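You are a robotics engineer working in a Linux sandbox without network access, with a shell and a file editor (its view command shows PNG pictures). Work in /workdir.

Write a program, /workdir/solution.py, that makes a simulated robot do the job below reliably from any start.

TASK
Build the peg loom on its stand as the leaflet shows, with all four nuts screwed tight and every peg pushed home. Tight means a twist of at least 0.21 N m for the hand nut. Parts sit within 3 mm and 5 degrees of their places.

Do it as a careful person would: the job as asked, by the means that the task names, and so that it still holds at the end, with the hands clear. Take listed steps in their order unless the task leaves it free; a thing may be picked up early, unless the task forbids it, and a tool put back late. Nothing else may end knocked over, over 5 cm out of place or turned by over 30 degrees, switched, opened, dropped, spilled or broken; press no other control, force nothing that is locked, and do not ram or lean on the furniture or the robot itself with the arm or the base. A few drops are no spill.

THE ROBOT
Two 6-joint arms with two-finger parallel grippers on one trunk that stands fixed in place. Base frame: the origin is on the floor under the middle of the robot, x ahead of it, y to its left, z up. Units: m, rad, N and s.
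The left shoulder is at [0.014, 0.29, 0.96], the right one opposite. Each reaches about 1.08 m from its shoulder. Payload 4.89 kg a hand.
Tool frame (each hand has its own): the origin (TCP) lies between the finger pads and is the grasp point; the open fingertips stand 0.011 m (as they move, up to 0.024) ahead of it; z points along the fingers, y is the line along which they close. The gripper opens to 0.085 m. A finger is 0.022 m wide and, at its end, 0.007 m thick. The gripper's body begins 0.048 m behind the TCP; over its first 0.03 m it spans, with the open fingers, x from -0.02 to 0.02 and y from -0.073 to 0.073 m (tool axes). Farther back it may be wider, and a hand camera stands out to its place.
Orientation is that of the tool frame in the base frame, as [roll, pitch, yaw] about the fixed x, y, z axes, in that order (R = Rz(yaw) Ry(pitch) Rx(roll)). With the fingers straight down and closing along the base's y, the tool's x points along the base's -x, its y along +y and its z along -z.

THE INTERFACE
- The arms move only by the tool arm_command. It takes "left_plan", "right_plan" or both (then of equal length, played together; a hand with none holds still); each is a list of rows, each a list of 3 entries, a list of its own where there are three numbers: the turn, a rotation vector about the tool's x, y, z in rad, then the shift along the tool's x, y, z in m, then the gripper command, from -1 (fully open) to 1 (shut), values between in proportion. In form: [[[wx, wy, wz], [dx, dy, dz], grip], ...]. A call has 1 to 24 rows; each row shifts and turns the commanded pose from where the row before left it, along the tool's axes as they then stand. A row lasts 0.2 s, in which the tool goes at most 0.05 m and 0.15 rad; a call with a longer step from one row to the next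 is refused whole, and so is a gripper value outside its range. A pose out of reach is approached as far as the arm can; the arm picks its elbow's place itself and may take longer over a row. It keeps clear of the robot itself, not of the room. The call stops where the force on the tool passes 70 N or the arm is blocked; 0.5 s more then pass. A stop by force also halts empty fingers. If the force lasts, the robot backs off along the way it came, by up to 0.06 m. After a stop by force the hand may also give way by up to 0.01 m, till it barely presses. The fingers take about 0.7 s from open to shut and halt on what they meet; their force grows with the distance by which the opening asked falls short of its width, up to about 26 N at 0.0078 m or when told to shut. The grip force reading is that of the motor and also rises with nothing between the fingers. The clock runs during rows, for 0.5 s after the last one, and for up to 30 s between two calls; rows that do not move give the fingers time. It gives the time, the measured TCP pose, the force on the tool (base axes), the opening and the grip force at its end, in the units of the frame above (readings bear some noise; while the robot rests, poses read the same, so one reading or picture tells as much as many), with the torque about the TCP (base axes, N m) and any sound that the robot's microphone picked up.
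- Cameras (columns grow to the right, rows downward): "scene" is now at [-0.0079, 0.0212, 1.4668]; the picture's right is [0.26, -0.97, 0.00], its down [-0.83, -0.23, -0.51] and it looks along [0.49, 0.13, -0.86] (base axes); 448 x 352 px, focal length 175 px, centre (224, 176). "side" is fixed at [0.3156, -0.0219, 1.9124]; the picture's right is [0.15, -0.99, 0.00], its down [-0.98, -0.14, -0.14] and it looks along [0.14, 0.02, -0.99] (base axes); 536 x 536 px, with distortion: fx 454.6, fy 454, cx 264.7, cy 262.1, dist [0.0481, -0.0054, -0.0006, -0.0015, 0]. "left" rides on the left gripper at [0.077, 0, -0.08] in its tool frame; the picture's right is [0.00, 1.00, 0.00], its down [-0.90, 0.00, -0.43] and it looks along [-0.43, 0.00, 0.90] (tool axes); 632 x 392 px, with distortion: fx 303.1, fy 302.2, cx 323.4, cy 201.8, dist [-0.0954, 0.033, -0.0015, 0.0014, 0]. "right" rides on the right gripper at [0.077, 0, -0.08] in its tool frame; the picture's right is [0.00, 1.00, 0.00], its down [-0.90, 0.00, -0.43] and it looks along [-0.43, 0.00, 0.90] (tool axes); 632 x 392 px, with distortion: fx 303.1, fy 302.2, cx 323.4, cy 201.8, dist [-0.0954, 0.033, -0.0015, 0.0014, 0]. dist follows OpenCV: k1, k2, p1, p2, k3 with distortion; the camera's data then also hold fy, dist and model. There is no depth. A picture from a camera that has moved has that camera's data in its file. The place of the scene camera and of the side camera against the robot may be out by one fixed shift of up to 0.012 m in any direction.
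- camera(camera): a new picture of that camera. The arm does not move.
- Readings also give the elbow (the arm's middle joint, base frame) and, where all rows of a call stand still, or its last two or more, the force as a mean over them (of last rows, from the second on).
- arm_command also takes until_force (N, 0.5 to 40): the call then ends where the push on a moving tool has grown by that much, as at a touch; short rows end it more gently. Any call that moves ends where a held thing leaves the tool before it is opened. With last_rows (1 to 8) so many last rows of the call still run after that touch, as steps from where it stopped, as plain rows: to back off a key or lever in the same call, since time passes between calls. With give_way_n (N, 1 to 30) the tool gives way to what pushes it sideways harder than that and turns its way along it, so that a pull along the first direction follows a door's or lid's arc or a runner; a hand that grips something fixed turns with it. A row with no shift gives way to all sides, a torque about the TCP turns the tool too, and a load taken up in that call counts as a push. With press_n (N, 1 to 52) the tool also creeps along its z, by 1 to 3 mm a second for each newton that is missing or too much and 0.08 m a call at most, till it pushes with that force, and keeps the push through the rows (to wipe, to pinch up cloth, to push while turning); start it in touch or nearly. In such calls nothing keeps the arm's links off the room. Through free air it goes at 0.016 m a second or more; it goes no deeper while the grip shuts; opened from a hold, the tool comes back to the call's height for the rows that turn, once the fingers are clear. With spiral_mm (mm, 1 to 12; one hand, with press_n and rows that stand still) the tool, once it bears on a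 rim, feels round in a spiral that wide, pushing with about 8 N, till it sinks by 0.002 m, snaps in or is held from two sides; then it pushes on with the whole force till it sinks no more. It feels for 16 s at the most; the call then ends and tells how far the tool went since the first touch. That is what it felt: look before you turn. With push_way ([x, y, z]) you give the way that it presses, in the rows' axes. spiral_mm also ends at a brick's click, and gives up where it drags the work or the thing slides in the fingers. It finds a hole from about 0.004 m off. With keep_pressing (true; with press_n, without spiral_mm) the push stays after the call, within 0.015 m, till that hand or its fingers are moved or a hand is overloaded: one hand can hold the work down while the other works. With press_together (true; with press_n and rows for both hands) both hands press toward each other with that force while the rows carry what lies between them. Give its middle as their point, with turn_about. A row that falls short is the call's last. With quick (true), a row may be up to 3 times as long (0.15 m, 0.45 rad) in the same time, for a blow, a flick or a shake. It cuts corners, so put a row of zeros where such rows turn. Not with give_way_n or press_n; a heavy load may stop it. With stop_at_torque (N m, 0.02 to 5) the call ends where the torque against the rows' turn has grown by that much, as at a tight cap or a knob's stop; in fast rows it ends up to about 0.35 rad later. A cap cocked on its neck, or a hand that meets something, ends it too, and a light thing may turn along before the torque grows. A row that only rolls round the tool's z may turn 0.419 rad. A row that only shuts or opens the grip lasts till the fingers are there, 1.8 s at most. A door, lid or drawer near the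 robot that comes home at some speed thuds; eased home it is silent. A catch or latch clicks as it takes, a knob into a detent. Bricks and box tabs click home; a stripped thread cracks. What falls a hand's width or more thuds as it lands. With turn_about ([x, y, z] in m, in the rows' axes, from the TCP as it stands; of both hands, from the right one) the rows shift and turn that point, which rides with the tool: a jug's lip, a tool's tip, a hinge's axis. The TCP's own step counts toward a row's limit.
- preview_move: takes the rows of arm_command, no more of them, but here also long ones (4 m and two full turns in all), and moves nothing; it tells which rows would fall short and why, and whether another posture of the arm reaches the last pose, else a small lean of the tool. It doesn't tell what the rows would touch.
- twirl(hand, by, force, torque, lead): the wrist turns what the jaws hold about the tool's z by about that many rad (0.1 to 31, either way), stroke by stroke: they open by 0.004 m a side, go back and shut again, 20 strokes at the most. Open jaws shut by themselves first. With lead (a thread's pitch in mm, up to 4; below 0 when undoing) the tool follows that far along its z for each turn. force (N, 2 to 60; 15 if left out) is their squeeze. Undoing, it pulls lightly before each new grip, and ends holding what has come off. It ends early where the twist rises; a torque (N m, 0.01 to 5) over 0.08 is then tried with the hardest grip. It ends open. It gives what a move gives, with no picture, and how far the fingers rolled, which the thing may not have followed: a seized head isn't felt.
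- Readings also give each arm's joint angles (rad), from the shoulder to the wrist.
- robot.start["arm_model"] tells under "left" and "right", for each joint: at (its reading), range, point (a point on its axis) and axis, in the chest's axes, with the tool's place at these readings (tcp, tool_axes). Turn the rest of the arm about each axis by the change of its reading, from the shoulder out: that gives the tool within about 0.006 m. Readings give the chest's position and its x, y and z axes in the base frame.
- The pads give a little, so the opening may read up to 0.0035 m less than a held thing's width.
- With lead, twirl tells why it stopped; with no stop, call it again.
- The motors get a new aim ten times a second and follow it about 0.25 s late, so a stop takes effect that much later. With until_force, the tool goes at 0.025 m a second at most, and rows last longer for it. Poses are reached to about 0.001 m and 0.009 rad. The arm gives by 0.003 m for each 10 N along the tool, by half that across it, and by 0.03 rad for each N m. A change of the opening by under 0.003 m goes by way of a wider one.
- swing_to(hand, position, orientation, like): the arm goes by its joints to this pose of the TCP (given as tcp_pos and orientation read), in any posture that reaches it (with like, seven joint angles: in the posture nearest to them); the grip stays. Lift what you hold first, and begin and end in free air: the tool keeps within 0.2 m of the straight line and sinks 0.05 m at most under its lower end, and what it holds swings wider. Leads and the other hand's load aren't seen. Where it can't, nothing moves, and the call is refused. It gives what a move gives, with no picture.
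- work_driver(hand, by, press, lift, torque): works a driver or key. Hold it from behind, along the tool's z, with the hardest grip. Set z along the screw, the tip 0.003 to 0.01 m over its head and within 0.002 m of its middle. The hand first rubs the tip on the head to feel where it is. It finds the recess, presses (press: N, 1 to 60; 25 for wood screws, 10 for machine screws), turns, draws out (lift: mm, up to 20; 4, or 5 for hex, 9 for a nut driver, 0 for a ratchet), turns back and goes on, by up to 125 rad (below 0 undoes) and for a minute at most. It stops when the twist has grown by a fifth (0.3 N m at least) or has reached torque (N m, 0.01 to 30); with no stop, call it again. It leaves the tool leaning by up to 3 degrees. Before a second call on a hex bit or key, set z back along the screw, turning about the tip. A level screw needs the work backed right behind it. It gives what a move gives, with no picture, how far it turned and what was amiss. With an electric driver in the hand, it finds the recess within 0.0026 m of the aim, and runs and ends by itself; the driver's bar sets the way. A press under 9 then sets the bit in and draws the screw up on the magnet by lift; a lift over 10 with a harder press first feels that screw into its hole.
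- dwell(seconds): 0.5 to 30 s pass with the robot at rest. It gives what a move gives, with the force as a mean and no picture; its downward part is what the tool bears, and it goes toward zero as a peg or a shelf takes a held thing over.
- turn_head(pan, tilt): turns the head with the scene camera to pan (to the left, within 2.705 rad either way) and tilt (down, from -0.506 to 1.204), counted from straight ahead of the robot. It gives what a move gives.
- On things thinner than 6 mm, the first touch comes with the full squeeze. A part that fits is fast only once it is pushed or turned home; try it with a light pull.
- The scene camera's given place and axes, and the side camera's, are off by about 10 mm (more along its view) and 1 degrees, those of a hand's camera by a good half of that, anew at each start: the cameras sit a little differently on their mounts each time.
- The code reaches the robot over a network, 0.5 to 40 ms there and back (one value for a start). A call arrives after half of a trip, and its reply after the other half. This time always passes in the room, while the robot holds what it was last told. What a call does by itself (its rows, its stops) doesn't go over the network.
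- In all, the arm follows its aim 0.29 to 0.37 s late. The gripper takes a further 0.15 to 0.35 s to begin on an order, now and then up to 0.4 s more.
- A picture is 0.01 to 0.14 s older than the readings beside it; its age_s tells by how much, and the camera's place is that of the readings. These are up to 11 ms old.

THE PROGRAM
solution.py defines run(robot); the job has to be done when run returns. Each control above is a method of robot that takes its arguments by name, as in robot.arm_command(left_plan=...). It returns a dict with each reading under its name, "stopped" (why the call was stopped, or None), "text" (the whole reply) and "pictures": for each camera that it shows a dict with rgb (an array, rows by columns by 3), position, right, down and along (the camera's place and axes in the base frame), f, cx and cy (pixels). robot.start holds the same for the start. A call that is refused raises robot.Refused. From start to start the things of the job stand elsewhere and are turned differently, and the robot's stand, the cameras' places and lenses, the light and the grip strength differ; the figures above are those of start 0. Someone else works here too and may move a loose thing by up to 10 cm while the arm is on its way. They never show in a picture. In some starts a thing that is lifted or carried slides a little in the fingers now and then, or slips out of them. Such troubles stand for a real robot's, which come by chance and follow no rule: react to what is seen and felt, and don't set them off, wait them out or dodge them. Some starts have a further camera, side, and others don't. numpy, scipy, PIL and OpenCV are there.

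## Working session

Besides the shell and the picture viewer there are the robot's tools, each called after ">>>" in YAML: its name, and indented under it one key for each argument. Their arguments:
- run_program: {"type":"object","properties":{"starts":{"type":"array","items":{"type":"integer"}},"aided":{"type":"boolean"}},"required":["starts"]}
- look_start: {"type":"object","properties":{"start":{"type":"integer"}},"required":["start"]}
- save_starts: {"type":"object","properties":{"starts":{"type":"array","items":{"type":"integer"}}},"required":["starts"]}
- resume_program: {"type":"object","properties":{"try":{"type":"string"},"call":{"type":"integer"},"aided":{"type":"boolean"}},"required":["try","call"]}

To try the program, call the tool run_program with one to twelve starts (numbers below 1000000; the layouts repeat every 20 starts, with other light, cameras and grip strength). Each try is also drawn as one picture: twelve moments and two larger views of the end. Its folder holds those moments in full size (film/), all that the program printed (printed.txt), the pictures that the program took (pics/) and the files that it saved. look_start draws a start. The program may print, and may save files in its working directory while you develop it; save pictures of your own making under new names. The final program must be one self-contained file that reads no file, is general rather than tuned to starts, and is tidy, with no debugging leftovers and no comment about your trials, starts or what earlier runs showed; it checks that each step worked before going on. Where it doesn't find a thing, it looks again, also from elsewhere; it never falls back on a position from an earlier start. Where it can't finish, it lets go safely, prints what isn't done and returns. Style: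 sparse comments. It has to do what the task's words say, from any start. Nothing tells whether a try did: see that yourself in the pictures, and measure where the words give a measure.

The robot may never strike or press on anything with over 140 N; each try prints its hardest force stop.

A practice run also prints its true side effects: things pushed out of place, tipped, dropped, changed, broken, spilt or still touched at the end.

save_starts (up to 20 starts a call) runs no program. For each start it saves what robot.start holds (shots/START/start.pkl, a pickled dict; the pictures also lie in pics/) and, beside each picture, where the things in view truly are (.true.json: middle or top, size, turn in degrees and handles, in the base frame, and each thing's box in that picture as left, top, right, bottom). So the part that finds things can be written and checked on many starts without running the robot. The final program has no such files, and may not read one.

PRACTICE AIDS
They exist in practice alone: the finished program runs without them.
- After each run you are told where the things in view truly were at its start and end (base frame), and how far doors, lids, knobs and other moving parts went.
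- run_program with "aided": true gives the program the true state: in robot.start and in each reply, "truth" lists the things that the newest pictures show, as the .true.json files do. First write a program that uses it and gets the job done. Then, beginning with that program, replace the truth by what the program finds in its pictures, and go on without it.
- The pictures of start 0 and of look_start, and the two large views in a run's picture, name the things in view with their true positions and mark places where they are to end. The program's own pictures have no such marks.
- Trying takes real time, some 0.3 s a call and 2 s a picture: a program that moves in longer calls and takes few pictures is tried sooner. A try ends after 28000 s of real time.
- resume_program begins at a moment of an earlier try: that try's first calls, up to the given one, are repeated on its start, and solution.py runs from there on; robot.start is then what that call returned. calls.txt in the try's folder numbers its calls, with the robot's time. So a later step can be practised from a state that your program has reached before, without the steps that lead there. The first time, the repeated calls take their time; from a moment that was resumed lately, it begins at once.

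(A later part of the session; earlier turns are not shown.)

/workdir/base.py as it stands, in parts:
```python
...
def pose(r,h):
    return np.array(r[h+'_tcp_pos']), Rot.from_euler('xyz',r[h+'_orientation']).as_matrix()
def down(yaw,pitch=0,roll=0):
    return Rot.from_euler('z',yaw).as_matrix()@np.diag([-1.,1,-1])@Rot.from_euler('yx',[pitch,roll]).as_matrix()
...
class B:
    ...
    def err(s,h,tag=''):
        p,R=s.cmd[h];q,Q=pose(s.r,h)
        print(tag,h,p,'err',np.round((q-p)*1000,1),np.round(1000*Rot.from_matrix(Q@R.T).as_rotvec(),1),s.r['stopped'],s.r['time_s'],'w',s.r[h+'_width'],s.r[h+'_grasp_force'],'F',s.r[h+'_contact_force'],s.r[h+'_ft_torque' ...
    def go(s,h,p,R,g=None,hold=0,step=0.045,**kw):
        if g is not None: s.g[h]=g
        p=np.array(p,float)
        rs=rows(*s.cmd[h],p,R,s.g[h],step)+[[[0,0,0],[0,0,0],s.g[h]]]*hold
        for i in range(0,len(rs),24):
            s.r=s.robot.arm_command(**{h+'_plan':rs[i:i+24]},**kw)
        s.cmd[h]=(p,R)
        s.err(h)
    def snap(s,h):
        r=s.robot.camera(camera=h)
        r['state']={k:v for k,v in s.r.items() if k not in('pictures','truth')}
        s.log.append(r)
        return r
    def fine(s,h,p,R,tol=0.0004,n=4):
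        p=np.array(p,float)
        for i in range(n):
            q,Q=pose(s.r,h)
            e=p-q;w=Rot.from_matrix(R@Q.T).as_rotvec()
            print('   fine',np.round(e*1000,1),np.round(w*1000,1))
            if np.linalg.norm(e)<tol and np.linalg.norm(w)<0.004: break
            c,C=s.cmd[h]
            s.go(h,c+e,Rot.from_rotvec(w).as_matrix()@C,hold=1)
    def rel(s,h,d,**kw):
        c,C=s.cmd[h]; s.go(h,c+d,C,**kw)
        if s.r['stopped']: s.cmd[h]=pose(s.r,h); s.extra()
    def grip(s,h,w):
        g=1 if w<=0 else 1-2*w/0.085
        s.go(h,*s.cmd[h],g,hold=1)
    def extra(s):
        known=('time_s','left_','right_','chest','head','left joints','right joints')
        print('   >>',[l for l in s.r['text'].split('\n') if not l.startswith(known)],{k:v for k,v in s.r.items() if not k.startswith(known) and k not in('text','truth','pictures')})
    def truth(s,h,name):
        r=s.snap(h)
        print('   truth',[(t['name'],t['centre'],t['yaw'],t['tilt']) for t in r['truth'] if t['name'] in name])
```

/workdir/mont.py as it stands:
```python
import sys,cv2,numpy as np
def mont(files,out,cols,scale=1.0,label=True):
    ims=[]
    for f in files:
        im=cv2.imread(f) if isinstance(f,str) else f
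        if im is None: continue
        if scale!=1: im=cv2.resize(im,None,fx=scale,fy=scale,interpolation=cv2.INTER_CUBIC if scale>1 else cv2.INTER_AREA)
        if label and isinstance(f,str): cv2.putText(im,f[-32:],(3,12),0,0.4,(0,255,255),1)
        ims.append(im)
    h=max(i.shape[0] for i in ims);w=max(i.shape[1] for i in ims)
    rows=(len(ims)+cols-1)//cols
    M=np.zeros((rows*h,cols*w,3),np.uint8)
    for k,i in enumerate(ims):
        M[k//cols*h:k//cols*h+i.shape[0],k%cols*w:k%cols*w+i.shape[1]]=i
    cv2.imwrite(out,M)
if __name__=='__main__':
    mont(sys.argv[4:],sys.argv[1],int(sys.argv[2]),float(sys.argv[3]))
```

```bash
cd /workdir; head -90 runs/005_start0/printed.txt | cut -c1-170; cat > showlog.py <<'E'
import cv2,sys,pickle
from mont import mont
L=pickle.load(open(sys.argv[1]+'/log.pkl','rb'))
idx=eval(sys.argv[2]) if len(sys.argv)>2 else range(len(L))
ims=[]
for i in idx:
    im=list(L[i]['pictures'].values())[0]['rgb'][:,:,::-1].copy();cv2.putText(im,str(i),(5,20),0,0.7,(0,0,255),2);ims.append(im)
mont(ims,'v/a.png',int(sys.argv[3]) if len(sys.argv)>3 else 4,float(sys.argv[4]) if len(sys.argv)>4 else 0.75)
E
python3 showlog.py runs/005_start0 "list(range(0,21))+[26,27,28]"
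```

```text
=== part
 left [0.5038 0.2844 0.86  ] err [-0.9 -2.1 -3.7] [-3.1  2.7  3. ] None 2.1 w 0.0406 0.0 F [0.1, 0.1, 0.0] [-0.02, -0.01, 0.0]
 left [0.5038 0.2844 0.79  ] err [ 0.3 -1.  -1. ] [-0.7  4.2  3. ] None 3.4 w 0.0406 0.1 F [-0.8, -0.2, -0.4] [0.02, -0.01, -0.02]
   fine [-0.3  1.   1. ] [ 0.7 -4.2 -3. ]
 left [0.5034 0.2854 0.791 ] err [ 0.4 -0.7 -1. ] [ 1.9 -0.4 -3.1] None 4.5 w 0.0406 0.1 F [-0.5, -0.1, -0.2] [-0.01, 0.02, 0.01]
   fine [-0.  -0.3  0. ] [-2.7  4.7  6. ]
 left [0.5034 0.2851 0.791 ] err [ 1.7 -0.2 -1. ] [ 1.   2.8 -0.2] None 5.5 w 0.0406 0.0 F [-0.8, 0.7, 0.8] [0.0, 0.02, 0.0]
   fine [-1.3 -0.5  0. ] [ 0.9 -3.3 -2.9]
 left [0.502  0.2847 0.791 ] err [-0.  -1.9 -0.1] [ 3.9 -0.8  2.8] None 6.6 w 0.0406 0.0 F [-1.0, 0.1, 0.5] [-0.04, -0.01, -0.02]
   fine [ 1.8  1.6 -0.9] [-2.9  3.7 -3. ]
 left [0.5038 0.2863 0.7901] err [-0.1 -0.6 -0.7] [-2.  -1.6  0.7] None 7.7 w 0.0406 0.1 F [0.4, 0.2, -1.1] [-0.01, 0.03, -0.01]
 left [0.5038 0.2863 0.7671] err [ 0.6 -0.3  0.5] [-2.  -1.6  0.7] None 9.2 w 0.0406 0.0 F [-0.2, -0.2, -0.1] [-0.01, 0.01, 0.01]
 left [0.5038 0.2863 0.7671] err [ 0.6 -0.4  0.7] [-2.  -1.6  0.7] None 10.7 w 0.0262 26.0 F [0.5, 0.6, 0.2] [-0.03, -0.01, -0.02]
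 left [0.5038 0.2863 0.8671] err [-0.7  0.4  0.5] [-2.  -1.6  0.7] None 12.2 w 0.0262 25.8 F [0.0, 0.5, -0.6] [-0.01, 0.03, 0.01]
 left [0.4917 0.21   0.87  ] err [-1.9 -2.2  1.1] [-0.4  0.  -1.6] None 13.2 w 0.0262 26.3 F [0.6, -0.9, -0.6] [0.0, -0.01, -0.02]
 left [0.4917 0.21   0.8358] err [-1.6 -0.5  0.6] [-1.6  0.  -3.6] None 14.7 w 0.0262 26.0 F [0.6, 0.5, -0.1] [-0.01, -0.02, -0.02]
   fine [ 1.6  0.5 -0.6] [ 1.6 -0.   3.6]
 left [0.4933 0.2105 0.8352] err [-1.2 -0.6  1.1] [-3.2 -0.   2. ] None 15.8 w 0.0262 25.6 F [-0.2, 0.1, -0.5] [-0.01, 0.0, -0.01]
   fine [-0.4  0.1 -0.5] [ 1.6  0.  -5.6]
 left [0.4929 0.2106 0.8347] err [-0.8 -0.7  1.5] [-4.8  0.  -1.6] None 16.9 w 0.0262 25.8 F [0.0, 0.2, -0.9] [0.03, 0.04, 0.02]
   fine [-0.4  0.1 -0.4] [ 1.6 -0.   3.6]
 left [0.4925 0.2107 0.8343] err [-0.2 -0.7  0.4] [-0.2  2.   2. ] None 17.9 w 0.0262 26.0 F [-0.3, -0.6, -1.3] [0.0, 0.0, 0.0]
   fine [-0.6  0.   1.1] [-4.6 -2.  -3.6]
 left [0.4919 0.2107 0.8354] err [-0.5 -0.8  0. ] [-1.8  2.  -1.6] None 19.0 w 0.0262 26.0 F [-0.5, -1.2, 0.2] [0.0, -0.01, -0.01]
 left [0.4919 0.2107 0.8254] err [-0.5 -0.2 -0.8] [-1.8  2.  -1.6] None 20.9 w 0.0262 25.2 F [0.5, 0.3, -0.9] [-0.03, -0.01, 0.02]
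   >> [] {'stopped': None}
 left [0.4919 0.2107 0.7836] err [ 0.5 -1.1  4.3] [-1.8  2.  -1.6] stopped in row 11 (left hand): the force on the tool changed by as much as was asked; the commanded pos
   >> ["stopped in row 11 (left hand): the force on the tool changed by as much as was asked; the commanded pose now lies on the row's line, as far along as the tool got"
   >> ["stopped in row 11 (left hand): the force on the tool changed by as much as was asked; the commanded pose now lies on the row's line, as far along as the tool got"
height 0.020100000000000007
 left [0.4924 0.2096 0.7879] err [0. 0. 0.] [0. 0. 0.] None 25.4 w 0.0403 0.0 F [0.2, 0.0, 0.0] [0.0, -0.01, -0.03]
 left [0.4924 0.2096 0.8879] err [0.  1.4 1.2] [-0. -2. -0.] None 26.9 w 0.0403 0.2 F [0.5, -1.0, -0.6] [-0.01, -0.01, -0.02]
   truth [('loom stand', [0.492, 0.11, 0.773], -90.0, 0), ('notched rail', [0.493, 0.21, 0.769], 180.0, 0), ('peg bar', [0.444, 0.354, 0.749], -2.0, 0), ('notched rail', 
=== part
 left [0.5064 0.4263 0.86  ] err [-3.2  1.5  0. ] [ 0.5 -3.   1.5] None 28.6 w 0.0403 0.1 F [0.2, -0.7, 0.7] [-0.02, -0.01, -0.01]
 left [0.5064 0.4263 0.79  ] err [-2.9  2.6 -1.3] [ 3.7 -1.8  1.5] None 29.8 w 0.0403 0.1 F [-0.4, -0.3, 0.8] [-0.02, -0.05, -0.02]
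   fine [ 2.9 -2.6  1.3] [-3.7  1.8 -1.5]
 left [0.5093 0.4236 0.7913] err [-1.5  2.2 -0.6] [ 7.4 -3.7  3. ] None 30.9 w 0.0403 0.0 F [-0.1, 0.3, -0.3] [0.02, 0.02, 0.03]
   fine [-1.4  0.5 -0.7] [-3.7  1.8 -1.5]
 left [0.5079 0.4241 0.7906] err [-1.3  1.2  0.1] [0.6 1.  4.5] None 32.0 w 0.0403 0.0 F [0.6, 0.3, 0.6] [0.01, 0.01, 0.0]
   fine [-0.2  1.  -0.7] [ 6.8 -4.7 -1.5]
 left [0.5077 0.425  0.7899] err [-1.4  1.4 -0.1] [ 4.2 -0.8  6. ] None 33.0 w 0.0403 0.0 F [0.5, 0.1, 0.3] [0.02, 0.01, 0.01]
   fine [ 0.1 -0.1  0.2] [-3.7  1.8 -1.5]
 left [0.5078 0.4249 0.7901] err [-1.6  1.6 -0.3] [ 0.7 -4.   0.5] None 34.1 w 0.0403 0.1 F [0.0, 0.2, -0.2] [0.01, 0.03, -0.01]
 left [0.5078 0.4249 0.7671] err [-1.3 -1.9 10.4] [-25.3  -3.9  -1.5] None 36.4 w 0.0456 10.9 F [-5.0, -10.9, 31.1] [-0.91, 0.27, 0.05]
 left [0.5078 0.4249 0.7671] err [-1.4  2.2  2.1] [ 2.8 -4.9  0.5] None 42.3 w 0.0243 14.8 F [1.6, 2.5, 8.9] [0.09, 0.04, 0.03]
 left [0.5078 0.4249 0.8671] err [-1.1  0.4 -1.7] [-1.3 -4.   0.5] None 43.9 w 0.0 20.2 F [-0.9, -0.3, 0.7] [0.03, -0.01, 0.04]
 left [0.4917 0.01   0.87  ] err [-0.5 -0.8 -2. ] [-1.6 -4.   5.6] None 46.7 w 0.0 20.1 F [-0.1, -0.5, 0.2] [0.01, 0.01, 0.04]
 left [0.4917 0.01   0.8372] err [-1.2  1.2  0.7] [-3.6 -4.   5.6] None 48.2 w 0.0 19.7 F [-0.3, 0.4, 0.5] [-0.02, -0.02, 0.05]
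   fine [ 1.2 -1.2 -0.7] [ 3.6  4.  -5.6]
 left [0.4929 0.0088 0.8365] err [-1.2  0.9  0.3] [ 2. -6.  2.] None 49.3 w 0.0 20.2 F [-0.8, 0.6, 0.2] [0.01, 0.0, 0.01]
   fine [0.  0.3 0.4] [-5.6  2.   3.6]
 left [0.4929 0.0091 0.8369] err [-1.4  1.5 -0.2] [ 7.6 -8.  -1.6] None 50.3 w 0.0 19.7 F [0.4, -0.3, -0.5] [-0.04, -0.02, 0.04]
   fine [ 0.2 -0.6  0.5] [-5.6  2.   3.6]
 left [0.4931 0.0085 0.8374] err [-1.4  1.1  0.5] [-1.  -1.   4.1] None 51.4 w 0.0 19.7 F [-0.3, 0.1, 0.0] [-0.03, 0.03, 0.03]
   fine [ 0.   0.4 -0.7] [ 8.6 -7.  -5.6]
 left [0.4931 0.0089 0.8367] err [-1.4  0.5  0.2] [ 2.6 -1.1  0.5] None 52.5 w 0.0 20.6 F [0.9, -0.6, -0.5] [0.01, 0.02, -0.05]
 left [0.4931 0.0089 0.8267] err [-1.3  0.4 -0.9] [ 2.6 -1.1  0.5] None 54.4 w 0.0 20.3 F [0.1, 0.5, -1.0] [-0.02, 0.01, 0.0]
   >> [] {'stopped': None}
 left [0.4931 0.0089 0.7851] err [-1.2  0.5  0.4] [ 2.6 -1.1  0.5] None 57.3 w 0.0 20.1 F [0.2, 0.0, -0.3] [0.02, -0.02, 0.02]
   >> [] {'stopped': None}
height 0.01629999999999998
 left [0.4931 0.0089 0.7851] err [-1.2  0.5  0.4] [ 2.6 -1.1  0.5] None 59.2 w 0.0402 0.0 F [0.4, 0.1, 0.9] [-0.04, -0.01, -0.03]
 left [0.4931 0.0089 0.8851] err [-0.7 -0.4  0.1] [ 0.6 -1.1  0.5] None 60.6 w 0.0402 0.1 F [-0.6, 0.9, -0.2] [0.02, -0.01, 0.0]
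   truth [('loom stand', [0.492, 0.11, 0.773], -90.0, 0), ('notched rail', [0.493, 0.21, 0.769], 180.0, 0), ('peg bar', [0.444, 0.354, 0.749], -2.0, 0), ('notched rail', 
=== part
 left [0.4439 0.3545 0.86  ] err [-4.5  0.4 -0.7] [-3.8 -4.9  0.9] None 62.9 w 0.0402 0.1 F [0.4, 0.8, 0.4] [-0.01, 0.05, 0.01]
 left [0.4439 0.3545 0.79  ] err [-3.7 -0.8 -0.5] [ 1.5 -3.1  0.9] None 64.2 w 0.0402 0.2 F [0.5, 1.1, 0.6] [0.02, -0.01, 0.0]
   fine [3.7 0.8 0.5] [-1.5  3.1 -0.9]
 left [0.4476 0.3553 0.7905] err [-3.1 -1.4 -0.7] [ 3.  -6.1  1.9] None 65.3 w 0.0402 0.0 F [0.2, 0.2, -0.1] [0.0, 0.03, 0.0]
   fine [-0.6  0.6  0.2] [-1.5  3.1 -0.9]
 left [0.447  0.3559 0.7907] err [-2.6 -0.3 -1. ] [ 2.6 -1.1  2.8] None 66.3 w 0.0402 0.1 F [0.0, 0.0, 0.0] [-0.01, -0.01, 0.0]
   fine [-0.5 -1.1  0.3] [ 0.4 -5.  -0.9]
 left [0.4465 0.3548 0.791 ] err [-1.9  0.2 -0.1] [ 4.  -5.2  3.8] None 67.4 w 0.0402 0.0 F [0.5, -1.1, 0.7] [-0.02, 0.0, 0.02]
   fine [-0.7 -0.5 -0.9] [-1.4  4.1 -0.9]
 left [0.4458 0.3543 0.7901] err [-1.2  0.6 -0.4] [ 4.8 -0.2  4.7] None 68.5 w 0.0402 0.1 F [-0.6, 0.4, 0.1] [0.03, -0.02, 0.01]
 left [0.4458 0.3543 0.7671] err [-2.8  0.3 -1.4] [ 4.8 -0.2  4.7] None 70.0 w 0.0402 0.0 F [-0.9, -0.2, 0.7] [-0.03, -0.01, 0.01]
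 left [0.4458 0.3543 0.7671] err [-2.8  0.2 -1.3] [ 4.8 -0.2  4.7] None 71.5 w 0.0277 26.0 F [0.1, 0.6, 0.3] [0.0, 0.02, 0.02]
 left [0.4458 0.3543 0.8671] err [-2.8  1.  -0. ] [ 2.6 -0.1  4.7] None 73.0 w 0.0277 25.9 F [0.5, -1.0, -0.5] [-0.02, 0.01, -0.02]
 left [0.5737 0.11   0.87  ] err [-1.8 -0.9 -1.6] [-2.   0.4 -0.2] None 76.1 w 0.0277 26.0 F [0.5, 0.0, -0.9] [0.02, 0.0, 0.0]
 left [0.5737 0.11   0.8338] err [-1.2 -0.3 -1.2] [-2.   0.4 -1.2] None 77.6 w 0.0277 25.8 F [0.0, 0.0, -0.6] [-0.01, 0.01, 0.02]
   fine [1.2 0.3 1.2] [ 2.  -0.4  1.2]
 left [0.5749 0.1103 0.835 ] err [-0.6  0.9 -1.8] [-4.   0.8 -2.4] None 78.6 w 0.0277 25.9 F [0.3, -0.7, -1.1] [-0.01, -0.02, -0.02]
   fine [-0.6 -1.2  0.6] [ 2.  -0.4  1.2]
 left [0.5743 0.1091 0.8356] err [-0.7 -0.6 -2. ] [ 1.  -4.8  2.4] None 79.7 w 0.0277 25.8 F [0.3, 0.5, -1.4] [-0.01, -0.01, 0.0]
   fine [0.1 1.5 0.2] [-5.   5.6 -4.8]
 left [0.5744 0.1106 0.8358] err [-1.2 -0.1 -1.4] [ 4.  -1.2 -0.8] None 80.8 w 0.0277 26.0 F [-0.5, -0.5, -1.0] [-0.03, 0.03, 0.02]
   fine [ 0.5 -0.5 -0.6] [-3.  -3.6  3.2]
 left [0.5749 0.1101 0.8352] err [-0.6  0.7 -0.8] [-1.   0.4  5. ] None 81.8 w 0.0277 25.9 F [-0.2, 0.2, -1.2] [0.0, -0.03, 0.0]
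 left [0.5749 0.1101 0.8252] err [-0.2  0.3  0. ] [-3.   0.4  4. ] None 83.8 w 0.0277 25.4 F [0.1, -2.1, 0.0] [-0.06, 0.05, 0.01]
```

View /workdir/v/a.png

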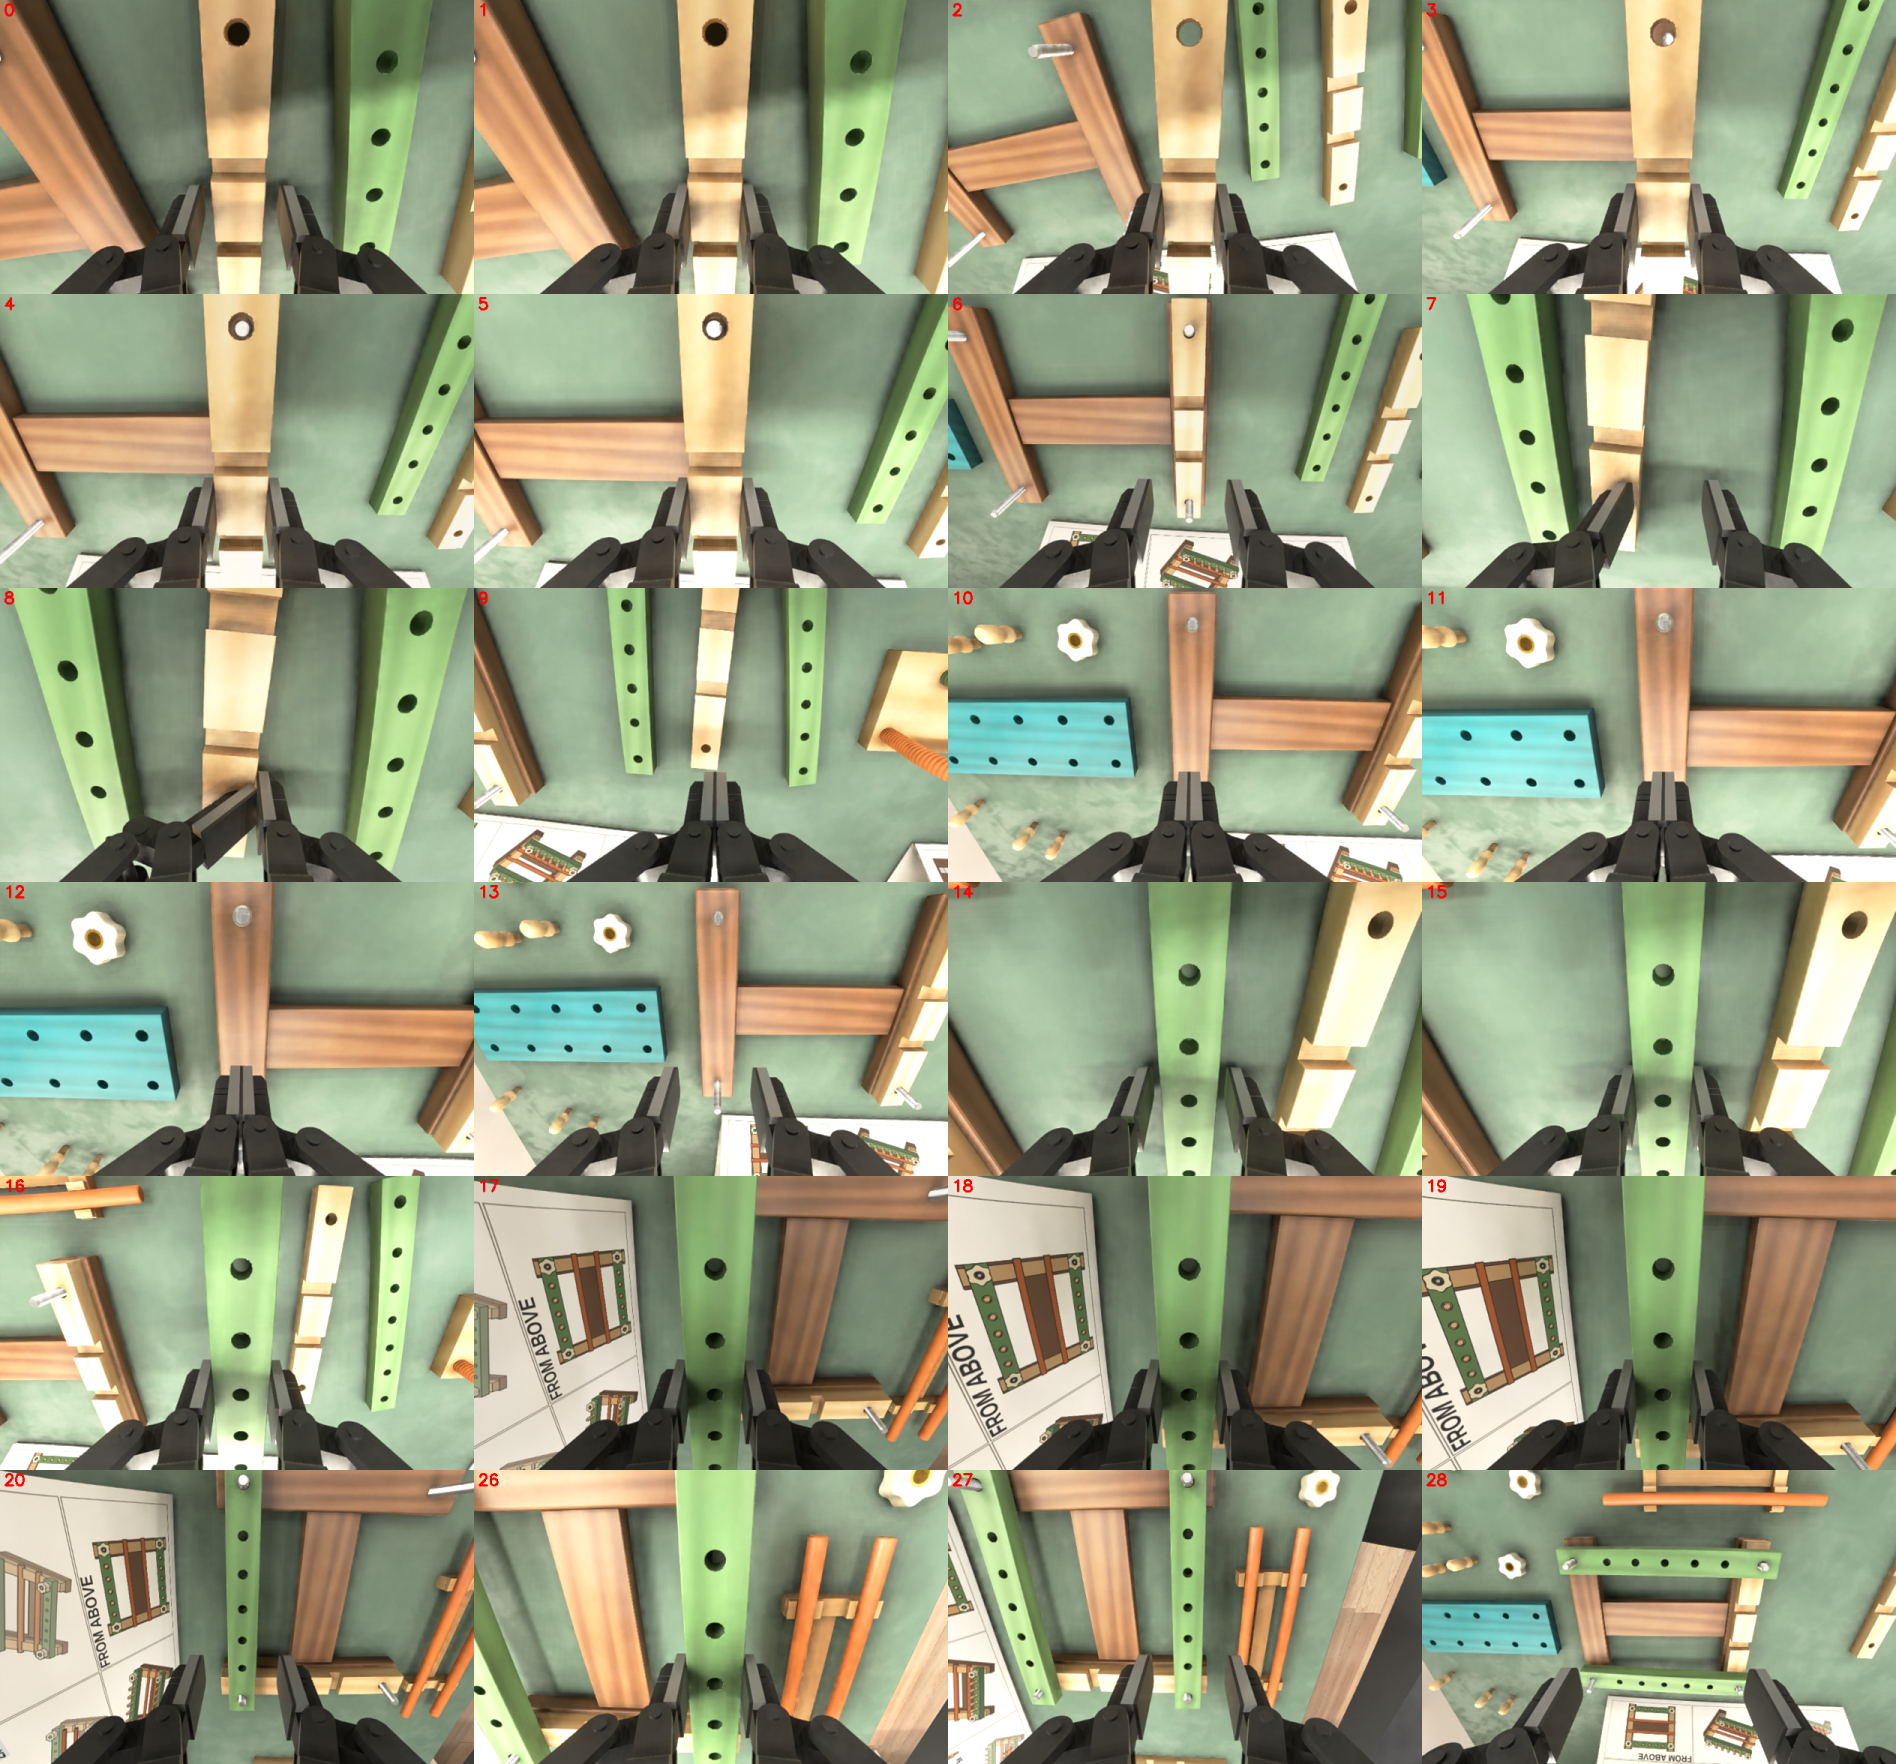

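```bash
cd /workdir; python3 - <<'E'
s=open('base.py').read()
s=s.replace("""            print('   fine',np.round(e*1000,1),np.round(w*1000,1))
            if np.linalg.norm(e)<tol and np.linalg.norm(w)<0.004: break
            c,C=s.cmd[h]
            s.go(h,c+e,Rot.from_rotvec(w).as_matrix()@C,hold=1)""","""            if np.linalg.norm(e)<tol and np.linalg.norm(w)<0.006: break
            c,C=s.cmd[h]
            s.go(h,c+0.8*e,Rot.from_rotvec(w*0.4*(np.linalg.norm(w)>0.005)).as_matrix()@C,hold=1,quiet=True)
        q,Q=pose(s.r,h);print('   fine',i,np.round((p-q)*1000,1),np.round(Rot.from_matrix(R@Q.T).as_rotvec()*1000,1))""")
s=s.replace("step=0.045,**kw):\n        if g","step=0.045,quiet=False,**kw):\n        if g").replace("        s.err(h)\n    def snap","        if not quiet: s.err(h)\n    def snap").replace("tol=0.0004","tol=0.0005")
s=s.replace("if not k.startswith(known) and k not in('text','truth','pictures')})","if not k.startswith(known) and k not in('text','truth','pictures','stopped')})")
s="import sys; sys.path.insert(0,'/workdir')\nfrom cal0 import V,holes\nimport pickle\nM=pickle.load(open('/workdir/m0.pkl','rb'))\n"+s
open('base.py','w').write(s)
E
cat base.py > solution.py; cat >> solution.py <<'E'
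def run(robot):
    b=B(robot);h='left'
    S=np.array([0.4917,0.1103])
    parts=[([0.50375,0.28445],np.arctan2(-0.0343,0.1605),S+[0,0.1],0,0.02),([0.5064,0.42625],np.arctan2(0.0069,0.1638),S+[0,-0.1],0,0.02),
           ([0.4439,0.3545],np.arctan2(-0.0075,0.1997),S+[0.082,0],np.pi/2,0.038),([0.452,0.4954],np.arctan2(0.0354,0.197),S+[-0.082,0],np.pi/2,0.038)]
    for k,(c,yaw,t,tyaw,dz) in enumerate(parts):
        print('=== part')
        if k==1:
            for z in (1.0,0.95,0.9,0.86,0.83):
                b.go(h,[*c,z],down(yaw),g=0.05,hold=1); b.truth(h,('notched rail',))
            tt=[t for t in b.log[-1]['truth'] if t['name']=='notched rail' and t['centre'][2]<0.755][0]
            c=tt['centre'][:2];yaw=np.radians((tt['yaw']+90)%180-90)
        b.go(h,[*c,0.86],down(yaw),g=0.05)
        b.go(h,[*c,0.79],down(yaw),hold=1); b.fine(h,[*c,0.79],down(yaw))
        b.rel(h,[0,0,-0.023],step=0.008,hold=1)
        b.grip(h,0)
        z=pose(b.r,h)[0][2]
        b.rel(h,[0,0,0.10],step=0.025)
        b.go(h,[*t,0.87],down(tyaw)); b.snap(h)
        zt=z+0.065+0.003
        b.go(h,[*t,zt],down(tyaw),step=0.015,hold=1); b.fine(h,[*t,zt],down(tyaw))
        b.rel(h,[0,0,z+dz-0.003-pose(b.r,h)[0][2]],step=0.004,until_force=8)
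        print('height',pose(b.r,h)[0][2]-z)
        b.grip(h,0.04)
        b.rel(h,[0,0,0.10],step=0.025); b.truth(h,('loom stand','notched rail','peg bar'))
    b.go(h,[0.44,0.11,0.95],down(0),g=-1,hold=2); b.snap(h)
    b.go(h,[0.46,0.46,1.05],down(0))
    h='right'
    b.go(h,[0.35,-0.08,0.92],down(0),hold=2); b.snap(h)
    c=[0.3285,-0.0432]
    b.go(h,[*c,0.86],down(0),g=0.0,hold=2); b.snap(h)
    pickle.dump(b.log,open('log.pkl','wb'))
E
```

```text
(no output)
```

>>> run_program:
  starts: [0]
  aided: true

```text
start 0: the program ran to its end; ended at 133 s after 101 calls; force stops 1, the hardest at 70 N; side effects: bow leaflet was pushed out of place; picture: runs/006_start0/film.png
truly, at the start (base frame, m): loom stand middle [0.492, 0.11, 0.773], turned -90.0 degrees; notched rail middle [0.504, 0.284, 0.749], turned 168.0 degrees; peg bar middle [0.444, 0.354, 0.749], turned -2.0 degrees; lease rod middle [0.301, 0.163, 0.758], turned -89.0 degrees; warp peg middle [0.302, -0.248, 0.76], turned -75.0 degrees; warp peg middle [0.655, -0.158, 0.76], turned -60.0 degrees; warp peg middle [0.378, -0.239, 0.76], turned -24.0 degrees; warp peg middle [0.275, -0.198, 0.76], turned -45.0 degrees; warp peg middle [0.421, -0.181, 0.76], turned 166.0 degrees; notched rail middle [0.507, 0.426, 0.749], turned 2.0 degrees; peg bar middle [0.452, 0.495, 0.749], turned 10.0 degrees; lease rod middle [0.345, 0.164, 0.758], turned -89.0 degrees; warp peg middle [0.641, -0.195, 0.76], turned 171.0 degrees; warp peg middle [0.606, -0.256, 0.76], turned -65.0 degrees; warp peg middle [0.436, -0.255, 0.76], turned -75.0 degrees; warp peg middle [0.373, -0.16, 0.76], turned 7.0 degrees
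truly, at the end (base frame, m): loom stand middle [0.492, 0.11, 0.773], turned -90.0 degrees; notched rail middle [0.491, 0.009, 0.818], turned 179.0 degrees; peg bar middle [0.444, 0.343, 0.749], turned 2.0 degrees; lease rod middle [0.301, 0.163, 0.758], turned -89.0 degrees; warp peg middle [0.302, -0.248, 0.76], turned -75.0 degrees; warp peg middle [0.655, -0.158, 0.76], turned -60.0 degrees; warp peg middle [0.378, -0.239, 0.76], turned -24.0 degrees; warp peg middle [0.275, -0.198, 0.76], turned -45.0 degrees; warp peg middle [0.421, -0.181, 0.76], turned 166.0 degrees; notched rail middle [0.507, 0.426, 0.749], turned 2.0 degrees; peg bar middle [0.452, 0.495, 0.749], turned 10.0 degrees; lease rod middle [0.345, 0.164, 0.758], turned -89.0 degrees; warp peg middle [0.641, -0.195, 0.76], turned 171.0 degrees; warp peg middle [0.606, -0.256, 0.76], turned -65.0 degrees; warp peg middle [0.436, -0.255, 0.76], turned -75.0 degrees; warp peg middle [0.373, -0.16, 0.76], turned 7.0 degrees
tool passed its limit at 70 N (the readings are from after the stop); the commanded pose is now the measured one 85.3 w 0.0398 0.1 F [1.0, -1.3, 0.6] [-0.01, -0.02, 0.01]
 left [0.452  0.4954 0.79  ] err [429.6 199.1 -28.1] [   -3.3     2.3 -1576.4] None 86.6 w 0.0426 4.7 F [-4.5, -1.9, 26.2] [-0.15, 0.56, 0.0]
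   fine 3 [-320.1 -520.    20.1] [ -11.3    7.6 1077.4]
 left [-0.7122 -0.7413  0.8443] err [1482.2 1757.2  -82.5] [    1.9    -5.6 -3117.6] None 94.0 w 0.0423 5.6 F [-1.1, -3.7, 24.2] [-0.32, 0.38, 0.02]
 left [-0.7122 -0.7413  0.8443] err [1480.3 1755.9  -80.6] [   -9.2   -14.2 -3115.5] stopped in row 1 (left hand): the held thing left the tool; the commanded pose is now the measured one 95.1 w 0.0 15.1 F [0.5, -0.9, 4.7] [0.08, -0.06, -0.02]
 left [-0.7122 -0.7413  0.9443] err [1479.5 1754.5 -125.2] [    0.     -3.2 -3114.6] None 96.4 w 0.0 20.4 F [0.2, 0.5, 0.0] [0.0, -0.05, -0.03]
 left [0.4097 0.1103 0.87  ] err [-152.1  494.9  -82. ] [   16.9     6.  -2770.4] None 101.4 w 0.0 20.9 F [0.4, -0.2, -0.8] [-0.04, 0.03, 0.01]
 left [0.4097 0.1103 0.8317] err [-152.3  494.8  -47.2] [   14.7     2.8 -2770.4] None 102.3 w 0.0 20.9 F [0.0, 0.1, 0.9] [-0.02, -0.01, 0.01]
   fine 3 [  757.3 -1138.9     7.2] [ -14.4  -12.8 1237.1]
 left [ 2.0742 -2.7602  0.8613] err [-2421.5  4010.2   -63. ] [  -0.4   -9.4 2284.7] None 115.6 w 0.0 20.8 F [-0.3, -0.8, 1.1] [-0.02, -0.01, 0.02]
height 0.034599999999999964
 left [ 2.0742 -2.7602  0.8613] err [-2421.6  4010.2   -63.3] [  -0.4   -9.4 2284.7] None 117.5 w 0.0398 0.0 F [-0.7, 1.1, 0.3] [0.01, 0.01, 0.02]
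 left [ 2.0742 -2.7602  0.9613] err [-2419.3  4008.4  -114.1] [   4.8  -13.1 2284.7] None 118.8 w 0.0398 0.0 F [-1.1, -0.1, 1.0] [0.0, -0.03, 0.03]
   truth [('loom stand', [0.492, 0.11, 0.773], -90.0, 0), ('notched rail', [0.491, 0.009, 0.818], 179.0, 90), ('peg bar', [0.444, 0.343, 0.749], 2.0, 0), ('notched rail', [0.507, 0.426, 0.749], 2.0, 0), ('peg bar', [0.452, 0.495, 0.749], 10.0, 0)]
 left [0.44 0.11 0.95] err [-1078.9   588.4  -112. ] [  9.3   5.9 755.6] None 125.8 w 0.0854 0.0 F [-0.7, -0.3, 0.1] [-0.03, 0.02, -0.01]
 left [0.46 0.46 1.05] err [-1211.5   377.2  -161. ] [  9.4  11.4 753.5] None 128.5 w 0.0854 0.0 F [0.4, 0.0, 0.9] [-0.01, -0.02, -0.01]
 right [ 0.35 -0.08  0.92] err [ 0.5 -0.3  1.2] [0.4 0.  0.6] None 131.7 w 0.085 0.0 F [0.1, -0.9, -0.1] [0.0, 0.01, 0.02]
 right [ 0.3285 -0.0432  0.86  ] err [1.8 0.2 0.4] [ 3.6 -3.   0.6] None 133.2 w 0.0424 0.0 F [-0.1, -0.4, 0.7] [0.0, -0.02, 0.01]
```

```bash
cd /workdir; head -60 runs/006_start0/printed.txt | cut -c1-300; python3 showlog.py runs/006_start0 "range(0,12)"
```

```text
=== part
 left [0.5038 0.2844 0.86  ] err [-0.9 -2.1 -3.7] [-3.1  2.7  3. ] None 2.1 w 0.0406 0.0 F [0.1, 0.1, 0.0] [-0.02, -0.01, 0.0]
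 left [0.5038 0.2844 0.79  ] err [ 0.3 -1.  -1. ] [-0.7  4.2  3. ] None 3.4 w 0.0406 0.1 F [-0.8, -0.2, -0.4] [0.02, -0.01, -0.02]
   fine 1 [-0.  -0.3  0. ] [ 0.7 -4.2 -3. ]
 left [0.5035 0.2852 0.7678] err [ 1.1 -0.3  0.7] [-1.   5.9  4.1] None 5.9 w 0.0406 0.1 F [0.6, 0.0, 0.3] [0.0, 0.0, 0.01]
 left [0.5035 0.2852 0.7678] err [ 1.1 -0.3  0.8] [ 2.2 -3.9  4.1] None 7.4 w 0.0257 25.9 F [-0.4, -0.1, 0.7] [-0.02, -0.09, 0.01]
 left [0.5035 0.2852 0.8678] err [ 2.3 -1.5  1.9] [ 2.2 -3.9  4.1] None 8.9 w 0.0001 17.0 F [0.1, 0.7, -0.7] [-0.01, -0.01, 0.01]
 left [0.4917 0.2103 0.87  ] err [13.7 70.7 -0.7] [  -0.9   -2.9 -193.6] stopped in row 2 (left hand): the held thing left the tool; the commanded pose is now the measured one 9.7 w 0.0001 17.8 F [0.1, 1.4, -0.9] [-0.16, 0.01, 0.0]
 left [0.4917 0.2103 0.8366] err [13.  70.6 -0.1] [   1.3   -3.1 -200.6] None 11.2 w 0.0001 18.4 F [0.9, 0.9, -0.4] [0.02, -0.01, -0.01]
   fine 3 [ 0.5 -0.7 -0.1] [-0.4 -2.  26.6]
 left [0.493  0.1373 0.7855] err [-0.5 72.7  0.2] [   2.4   -1.8 -202.3] None 19.0 w 0.0001 17.6 F [0.9, 0.5, 0.0] [0.0, 0.0, 0.01]
height 0.017100000000000004
 left [0.493  0.1373 0.7855] err [-0.5 72.7  0.2] [   2.4   -1.8 -202.3] None 20.6 w 0.04 0.0 F [-0.6, -0.7, 0.0] [0.02, -0.01, 0.0]
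 left [0.493  0.1373 0.8855] err [-0.5 73.3  4.1] [   2.6   -3.8 -202.3] None 22.1 w 0.04 0.1 F [0.8, -0.1, -0.4] [-0.01, 0.01, 0.01]
   truth [('loom stand', [0.492, 0.11, 0.773], -90.0, 0), ('notched rail', [0.496, 0.256, 0.753], 170.0, 90), ('peg bar', [0.444, 0.354, 0.749], -2.0, 0), ('notched rail', [0.507, 0.426, 0.749], 2.0, 0), ('peg bar', [0.452, 0.495, 0.749], 10.0, 0)]
=== part
 left [0.5064 0.4263 1.    ] err [57.2 66.2  1.1] [   5.6   -0.3 -199.7] None 24.4 w 0.04 0.0 F [0.6, -1.1, -1.3] [-0.02, -0.01, 0.01]
   truth [('notched rail', [0.496, 0.256, 0.753], 170.0, 90), ('notched rail', [0.507, 0.426, 0.749], 2.0, 0)]
 left [0.5064 0.4263 0.95  ] err [57.5 62.6  0.6] [   5.6   -0.3 -199.7] None 25.7 w 0.04 0.0 F [0.2, 1.1, 0.6] [-0.01, -0.02, -0.01]
   truth [('notched rail', [0.496, 0.256, 0.753], 170.0, 90), ('notched rail', [0.507, 0.426, 0.749], 2.0, 0)]
 left [0.5064 0.4263 0.9   ] err [57.5 63.6 -0.3] [   5.6   -0.3 -199.7] None 27.0 w 0.04 0.1 F [-1.0, 0.2, 0.2] [0.02, -0.03, 0.0]
   truth [('notched rail', [0.496, 0.256, 0.753], 170.0, 90), ('notched rail', [0.507, 0.426, 0.749], 2.0, 0)]
 left [0.5064 0.4263 0.86  ] err [56.6 64.7  0.8] [   5.6   -0.3 -199.7] None 28.1 w 0.04 0.1 F [0.1, 0.3, 0.1] [0.03, -0.02, 0.04]
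   truth [('notched rail', [0.496, 0.256, 0.753], 170.0, 90), ('notched rail', [0.507, 0.426, 0.749], 2.0, 0)]
 left [0.5064 0.4263 0.83  ] err [55.9 64.3 -0.4] [   5.6   -0.3 -199.7] None 29.2 w 0.04 0.1 F [0.2, -1.1, 0.1] [-0.03, -0.03, -0.03]
   truth [('notched rail', [0.496, 0.256, 0.753], 170.0, 90), ('notched rail', [0.507, 0.426, 0.749], 2.0, 0)]
 left [0.496 0.256 0.86 ] err [23.5 69.5  2.1] [   6.4   -9.1 -197. ] None 30.7 w 0.04 0.1 F [-0.3, -0.2, 0.3] [-0.01, 0.02, 0.02]
 left [0.496 0.256 0.79 ] err [24.9 69.9  1.9] [   2.6   -3.9 -204.1] None 32.0 w 0.04 0.0 F [-0.3, 0.6, 0.3] [0.02, 0.01, 0.01]
   fine 3 [ 0.2  0.2 -0.2] [-1.2  2.3 28.1]
 left [0.4878 0.183  0.7662] err [ 8.6 69.9 12. ] [ -31.1  -15.3 -211.7] None 38.8 w 0.0461 11.2 F [-11.0, -8.8, 33.2] [-0.99, 0.0, -0.27]
 left [0.4878 0.183  0.7662] err [10.3 71.5 13.2] [  -1.5  -13.3 -188.5] None 40.4 w 0.0189 25.7 F [-4.0, -4.1, 34.1] [-0.12, 0.1, 0.38]
 left [0.4878 0.183  0.8662] err [10.7 71.5  0.8] [   2.5   -2.6 -200.5] None 41.9 w 0.0181 25.8 F [0.3, 0.2, 0.3] [0.0, 0.02, 0.01]
 left [0.4917 0.0103 0.87  ] err [-27.1  78.    1.3] [  -1.9   -2.8 -199.6] None 43.4 w 0.0181 25.8 F [-0.1, -0.3, -1.0] [0.03, 0.02, 0.02]
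 left [0.4917 0.0103 0.8474] err [-26.7  76.8   0. ] [  -1.9   -2.8 -199.6] None 44.7 w 0.0181 25.8 F [1.0, -0.5, -1.1] [0.01, 0.0, -0.02]
   fine 3 [0.  0.4 0.5] [-1.6  2.  26.6]
 left [ 0.5333 -0.0594  0.7967] err [-41.2  68.7  48.2] [   3.5   -5.7 -201.9] stopped in row 3 (left hand): the force on the tool changed by as much as was asked; the commanded pose now lies on the row's line, as far along as the tool got 50.5 w 0.0181 25.7 F [-0.1, 0.8, 0.7] [0.0, 0.11, 0.02]
   >> ["stopped in row 3 (left hand): the force on the tool changed by as much as was asked; the commanded pose now lies on the row's line, as far along as the tool got"] {'stopped in row 3 (left hand)': "the force on the tool changed by as much as was asked; the commanded pose now lies on the row's
height 0.0655
 left [0.4921 0.0093 0.8449] err [-0.1  0.   0. ] [0. 0. 0.] None 52.2 w 0.0405 0.0 F [-0.2, -0.6, 0.6] [0.0, -0.01, 0.0]
 left [0.4921 0.0093 0.9449] err [-0.7 -0.9  0.8] [0. 0. 0.] None 53.7 w 0.0405 0.0 F [0.4, -0.8, 1.1] [0.03, -0.02, -0.02]
   truth [('loom stand', [0.492, 0.11, 0.773], -90.0, 0), ('notched rail', [0.491, 0.009, 0.818], 179.0, 90), ('peg bar', [0.444, 0.354, 0.749], -2.0, 0), ('notched rail', [0.507, 0.426, 0.749], 2.0, 0), ('peg bar', [0.452, 0.495, 0.749], 10.0, 0)]
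=== part
 left [0.4439 0.3545 0.86  ] err [-3.1 -0.8  0.2] [-3.6  0.1  0.9] None 56.0 w 0.0405 0.0 F [0.4, 0.3, -0.3] [0.05, 0.02, 0.01]
 left [0.4439 0.3545 0.79  ] err [-2.8 -1.9  0.3] [0.5 2.  0.9] None 57.2 w 0.0402 0.1 F [0.4, 0.7, 0.6] [0.03, 0.02, -0.01]
   fine 3 [-0.2 -1.2 -0.2] [-0.5 -2.  -0.9]
 left [0.4456 0.3553 0.7668] err [-2.1 -0.1 -0.9] [0.5 2.  0.9] None 63.0 w 0.04 0.0 F [1.1, 0.9, -0.9] [-0.01, 0.03, -0.03]
 left [0.4456 0.3553 0.7668] err [-2.1 -0.1 -0.7] [0.5 2.  0.9] None 64.5 w 0.0282 26.0 F [0.4, 0.3, -0.2] [-0.05, -0.02, 0.0]
 left [0.4456 0.3553 0.8668] err [-2.6  1.1  0.8] [ 0.4 -0.   0.9] None 65.9 w 0.0 19.4 F [0.2, 0.7, 0.8] [-0.01, 0.02, -0.01]
 left [0.5737 0.1103 0.87  ] err [-130.2  244.3   -3. ] [   -1.3    -1.2 -1597.4] stopped in row 2 (left hand): the held thing left the tool; the commanded pose is now the measured one 66.8 w 0.0 19.9 F [0.1, 0.5, 0.1] [-0.06, 0.01, -0.02]
 left [0.5737 0.1103 0.8341] err [-130.5  244.1   -3.1] [   -2.      1.1 -1598.4] None 68.3 w 0.0 19.7 F [0.4, 0.2, 0.4] [0.02, -0.03, 0.01]
   fine 3 [430.6 228.   -3.7] [ -5.    0.7 508.2]
 left [1.6487 0.0701 0.7976] err [-1505.6  -187.6    27.7] [    7.5     0.5 -1963. ] None 76.0 w 0.0 19.1 F [0.1, -0.4, 0.0] [-0.03, 0.03, 0.02]
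height 0.05920000000000003
 left [1.6487 0.0701 0.7976] err [-1505.2  -188.6    27.8] [    7.5     0.5 -1965. ] None 77.7 w 0.0398 0.1 F [0.9, -0.2, 0.3] [0.0, -0.01, 0.03]
 left [1.6487 0.0701 0.8976] err [-1505.8  -187.4   -49.7] [    6.     -1.9 -1963. ] None 78.8 w 0.0398 0.2 F [-0.8, -0.4, 0.6] [0.0, 0.0, -0.03]
   truth [('loom stand', [0.492, 0.11, 0.773], -90.0, 0), ('notched rail', [0.491, 0.009, 0.818], 179.0, 90), ('peg bar', [0.444, 0.343, 0.749], 2.0, 0), ('notched rail', [0.507, 0.426, 0.749], 2.0, 0), ('peg bar', [0.452, 0.495, 0.749], 10.0, 0)]
=== part
 left [0.452  0.4954 0.86  ] err [430.1 197.5 -42.7] [    9.1    -3.6 -1575.4] stopped in row 3 (left hand): the force on the tool passed its limit at 70 N (the readings are from after the stop); the commanded pose is now the measured one 85.3 w 0.0398 0.1 F [1.0, -1.3, 0.6] [-0.01, -0.02, 0.01]
 left [0.452  0.4954 0.79  ] err [429.6 199.1 -28.1] [   -3.3     2.3 -1576.4] None 86.6 w 0.0426 4.7 F [-4.5, -1.9, 26.2] [-0.15, 0.56, 0.0]
   fine 3 [-320.1 -520.    20.1] [ -11.3    7.6 1077.4]
```

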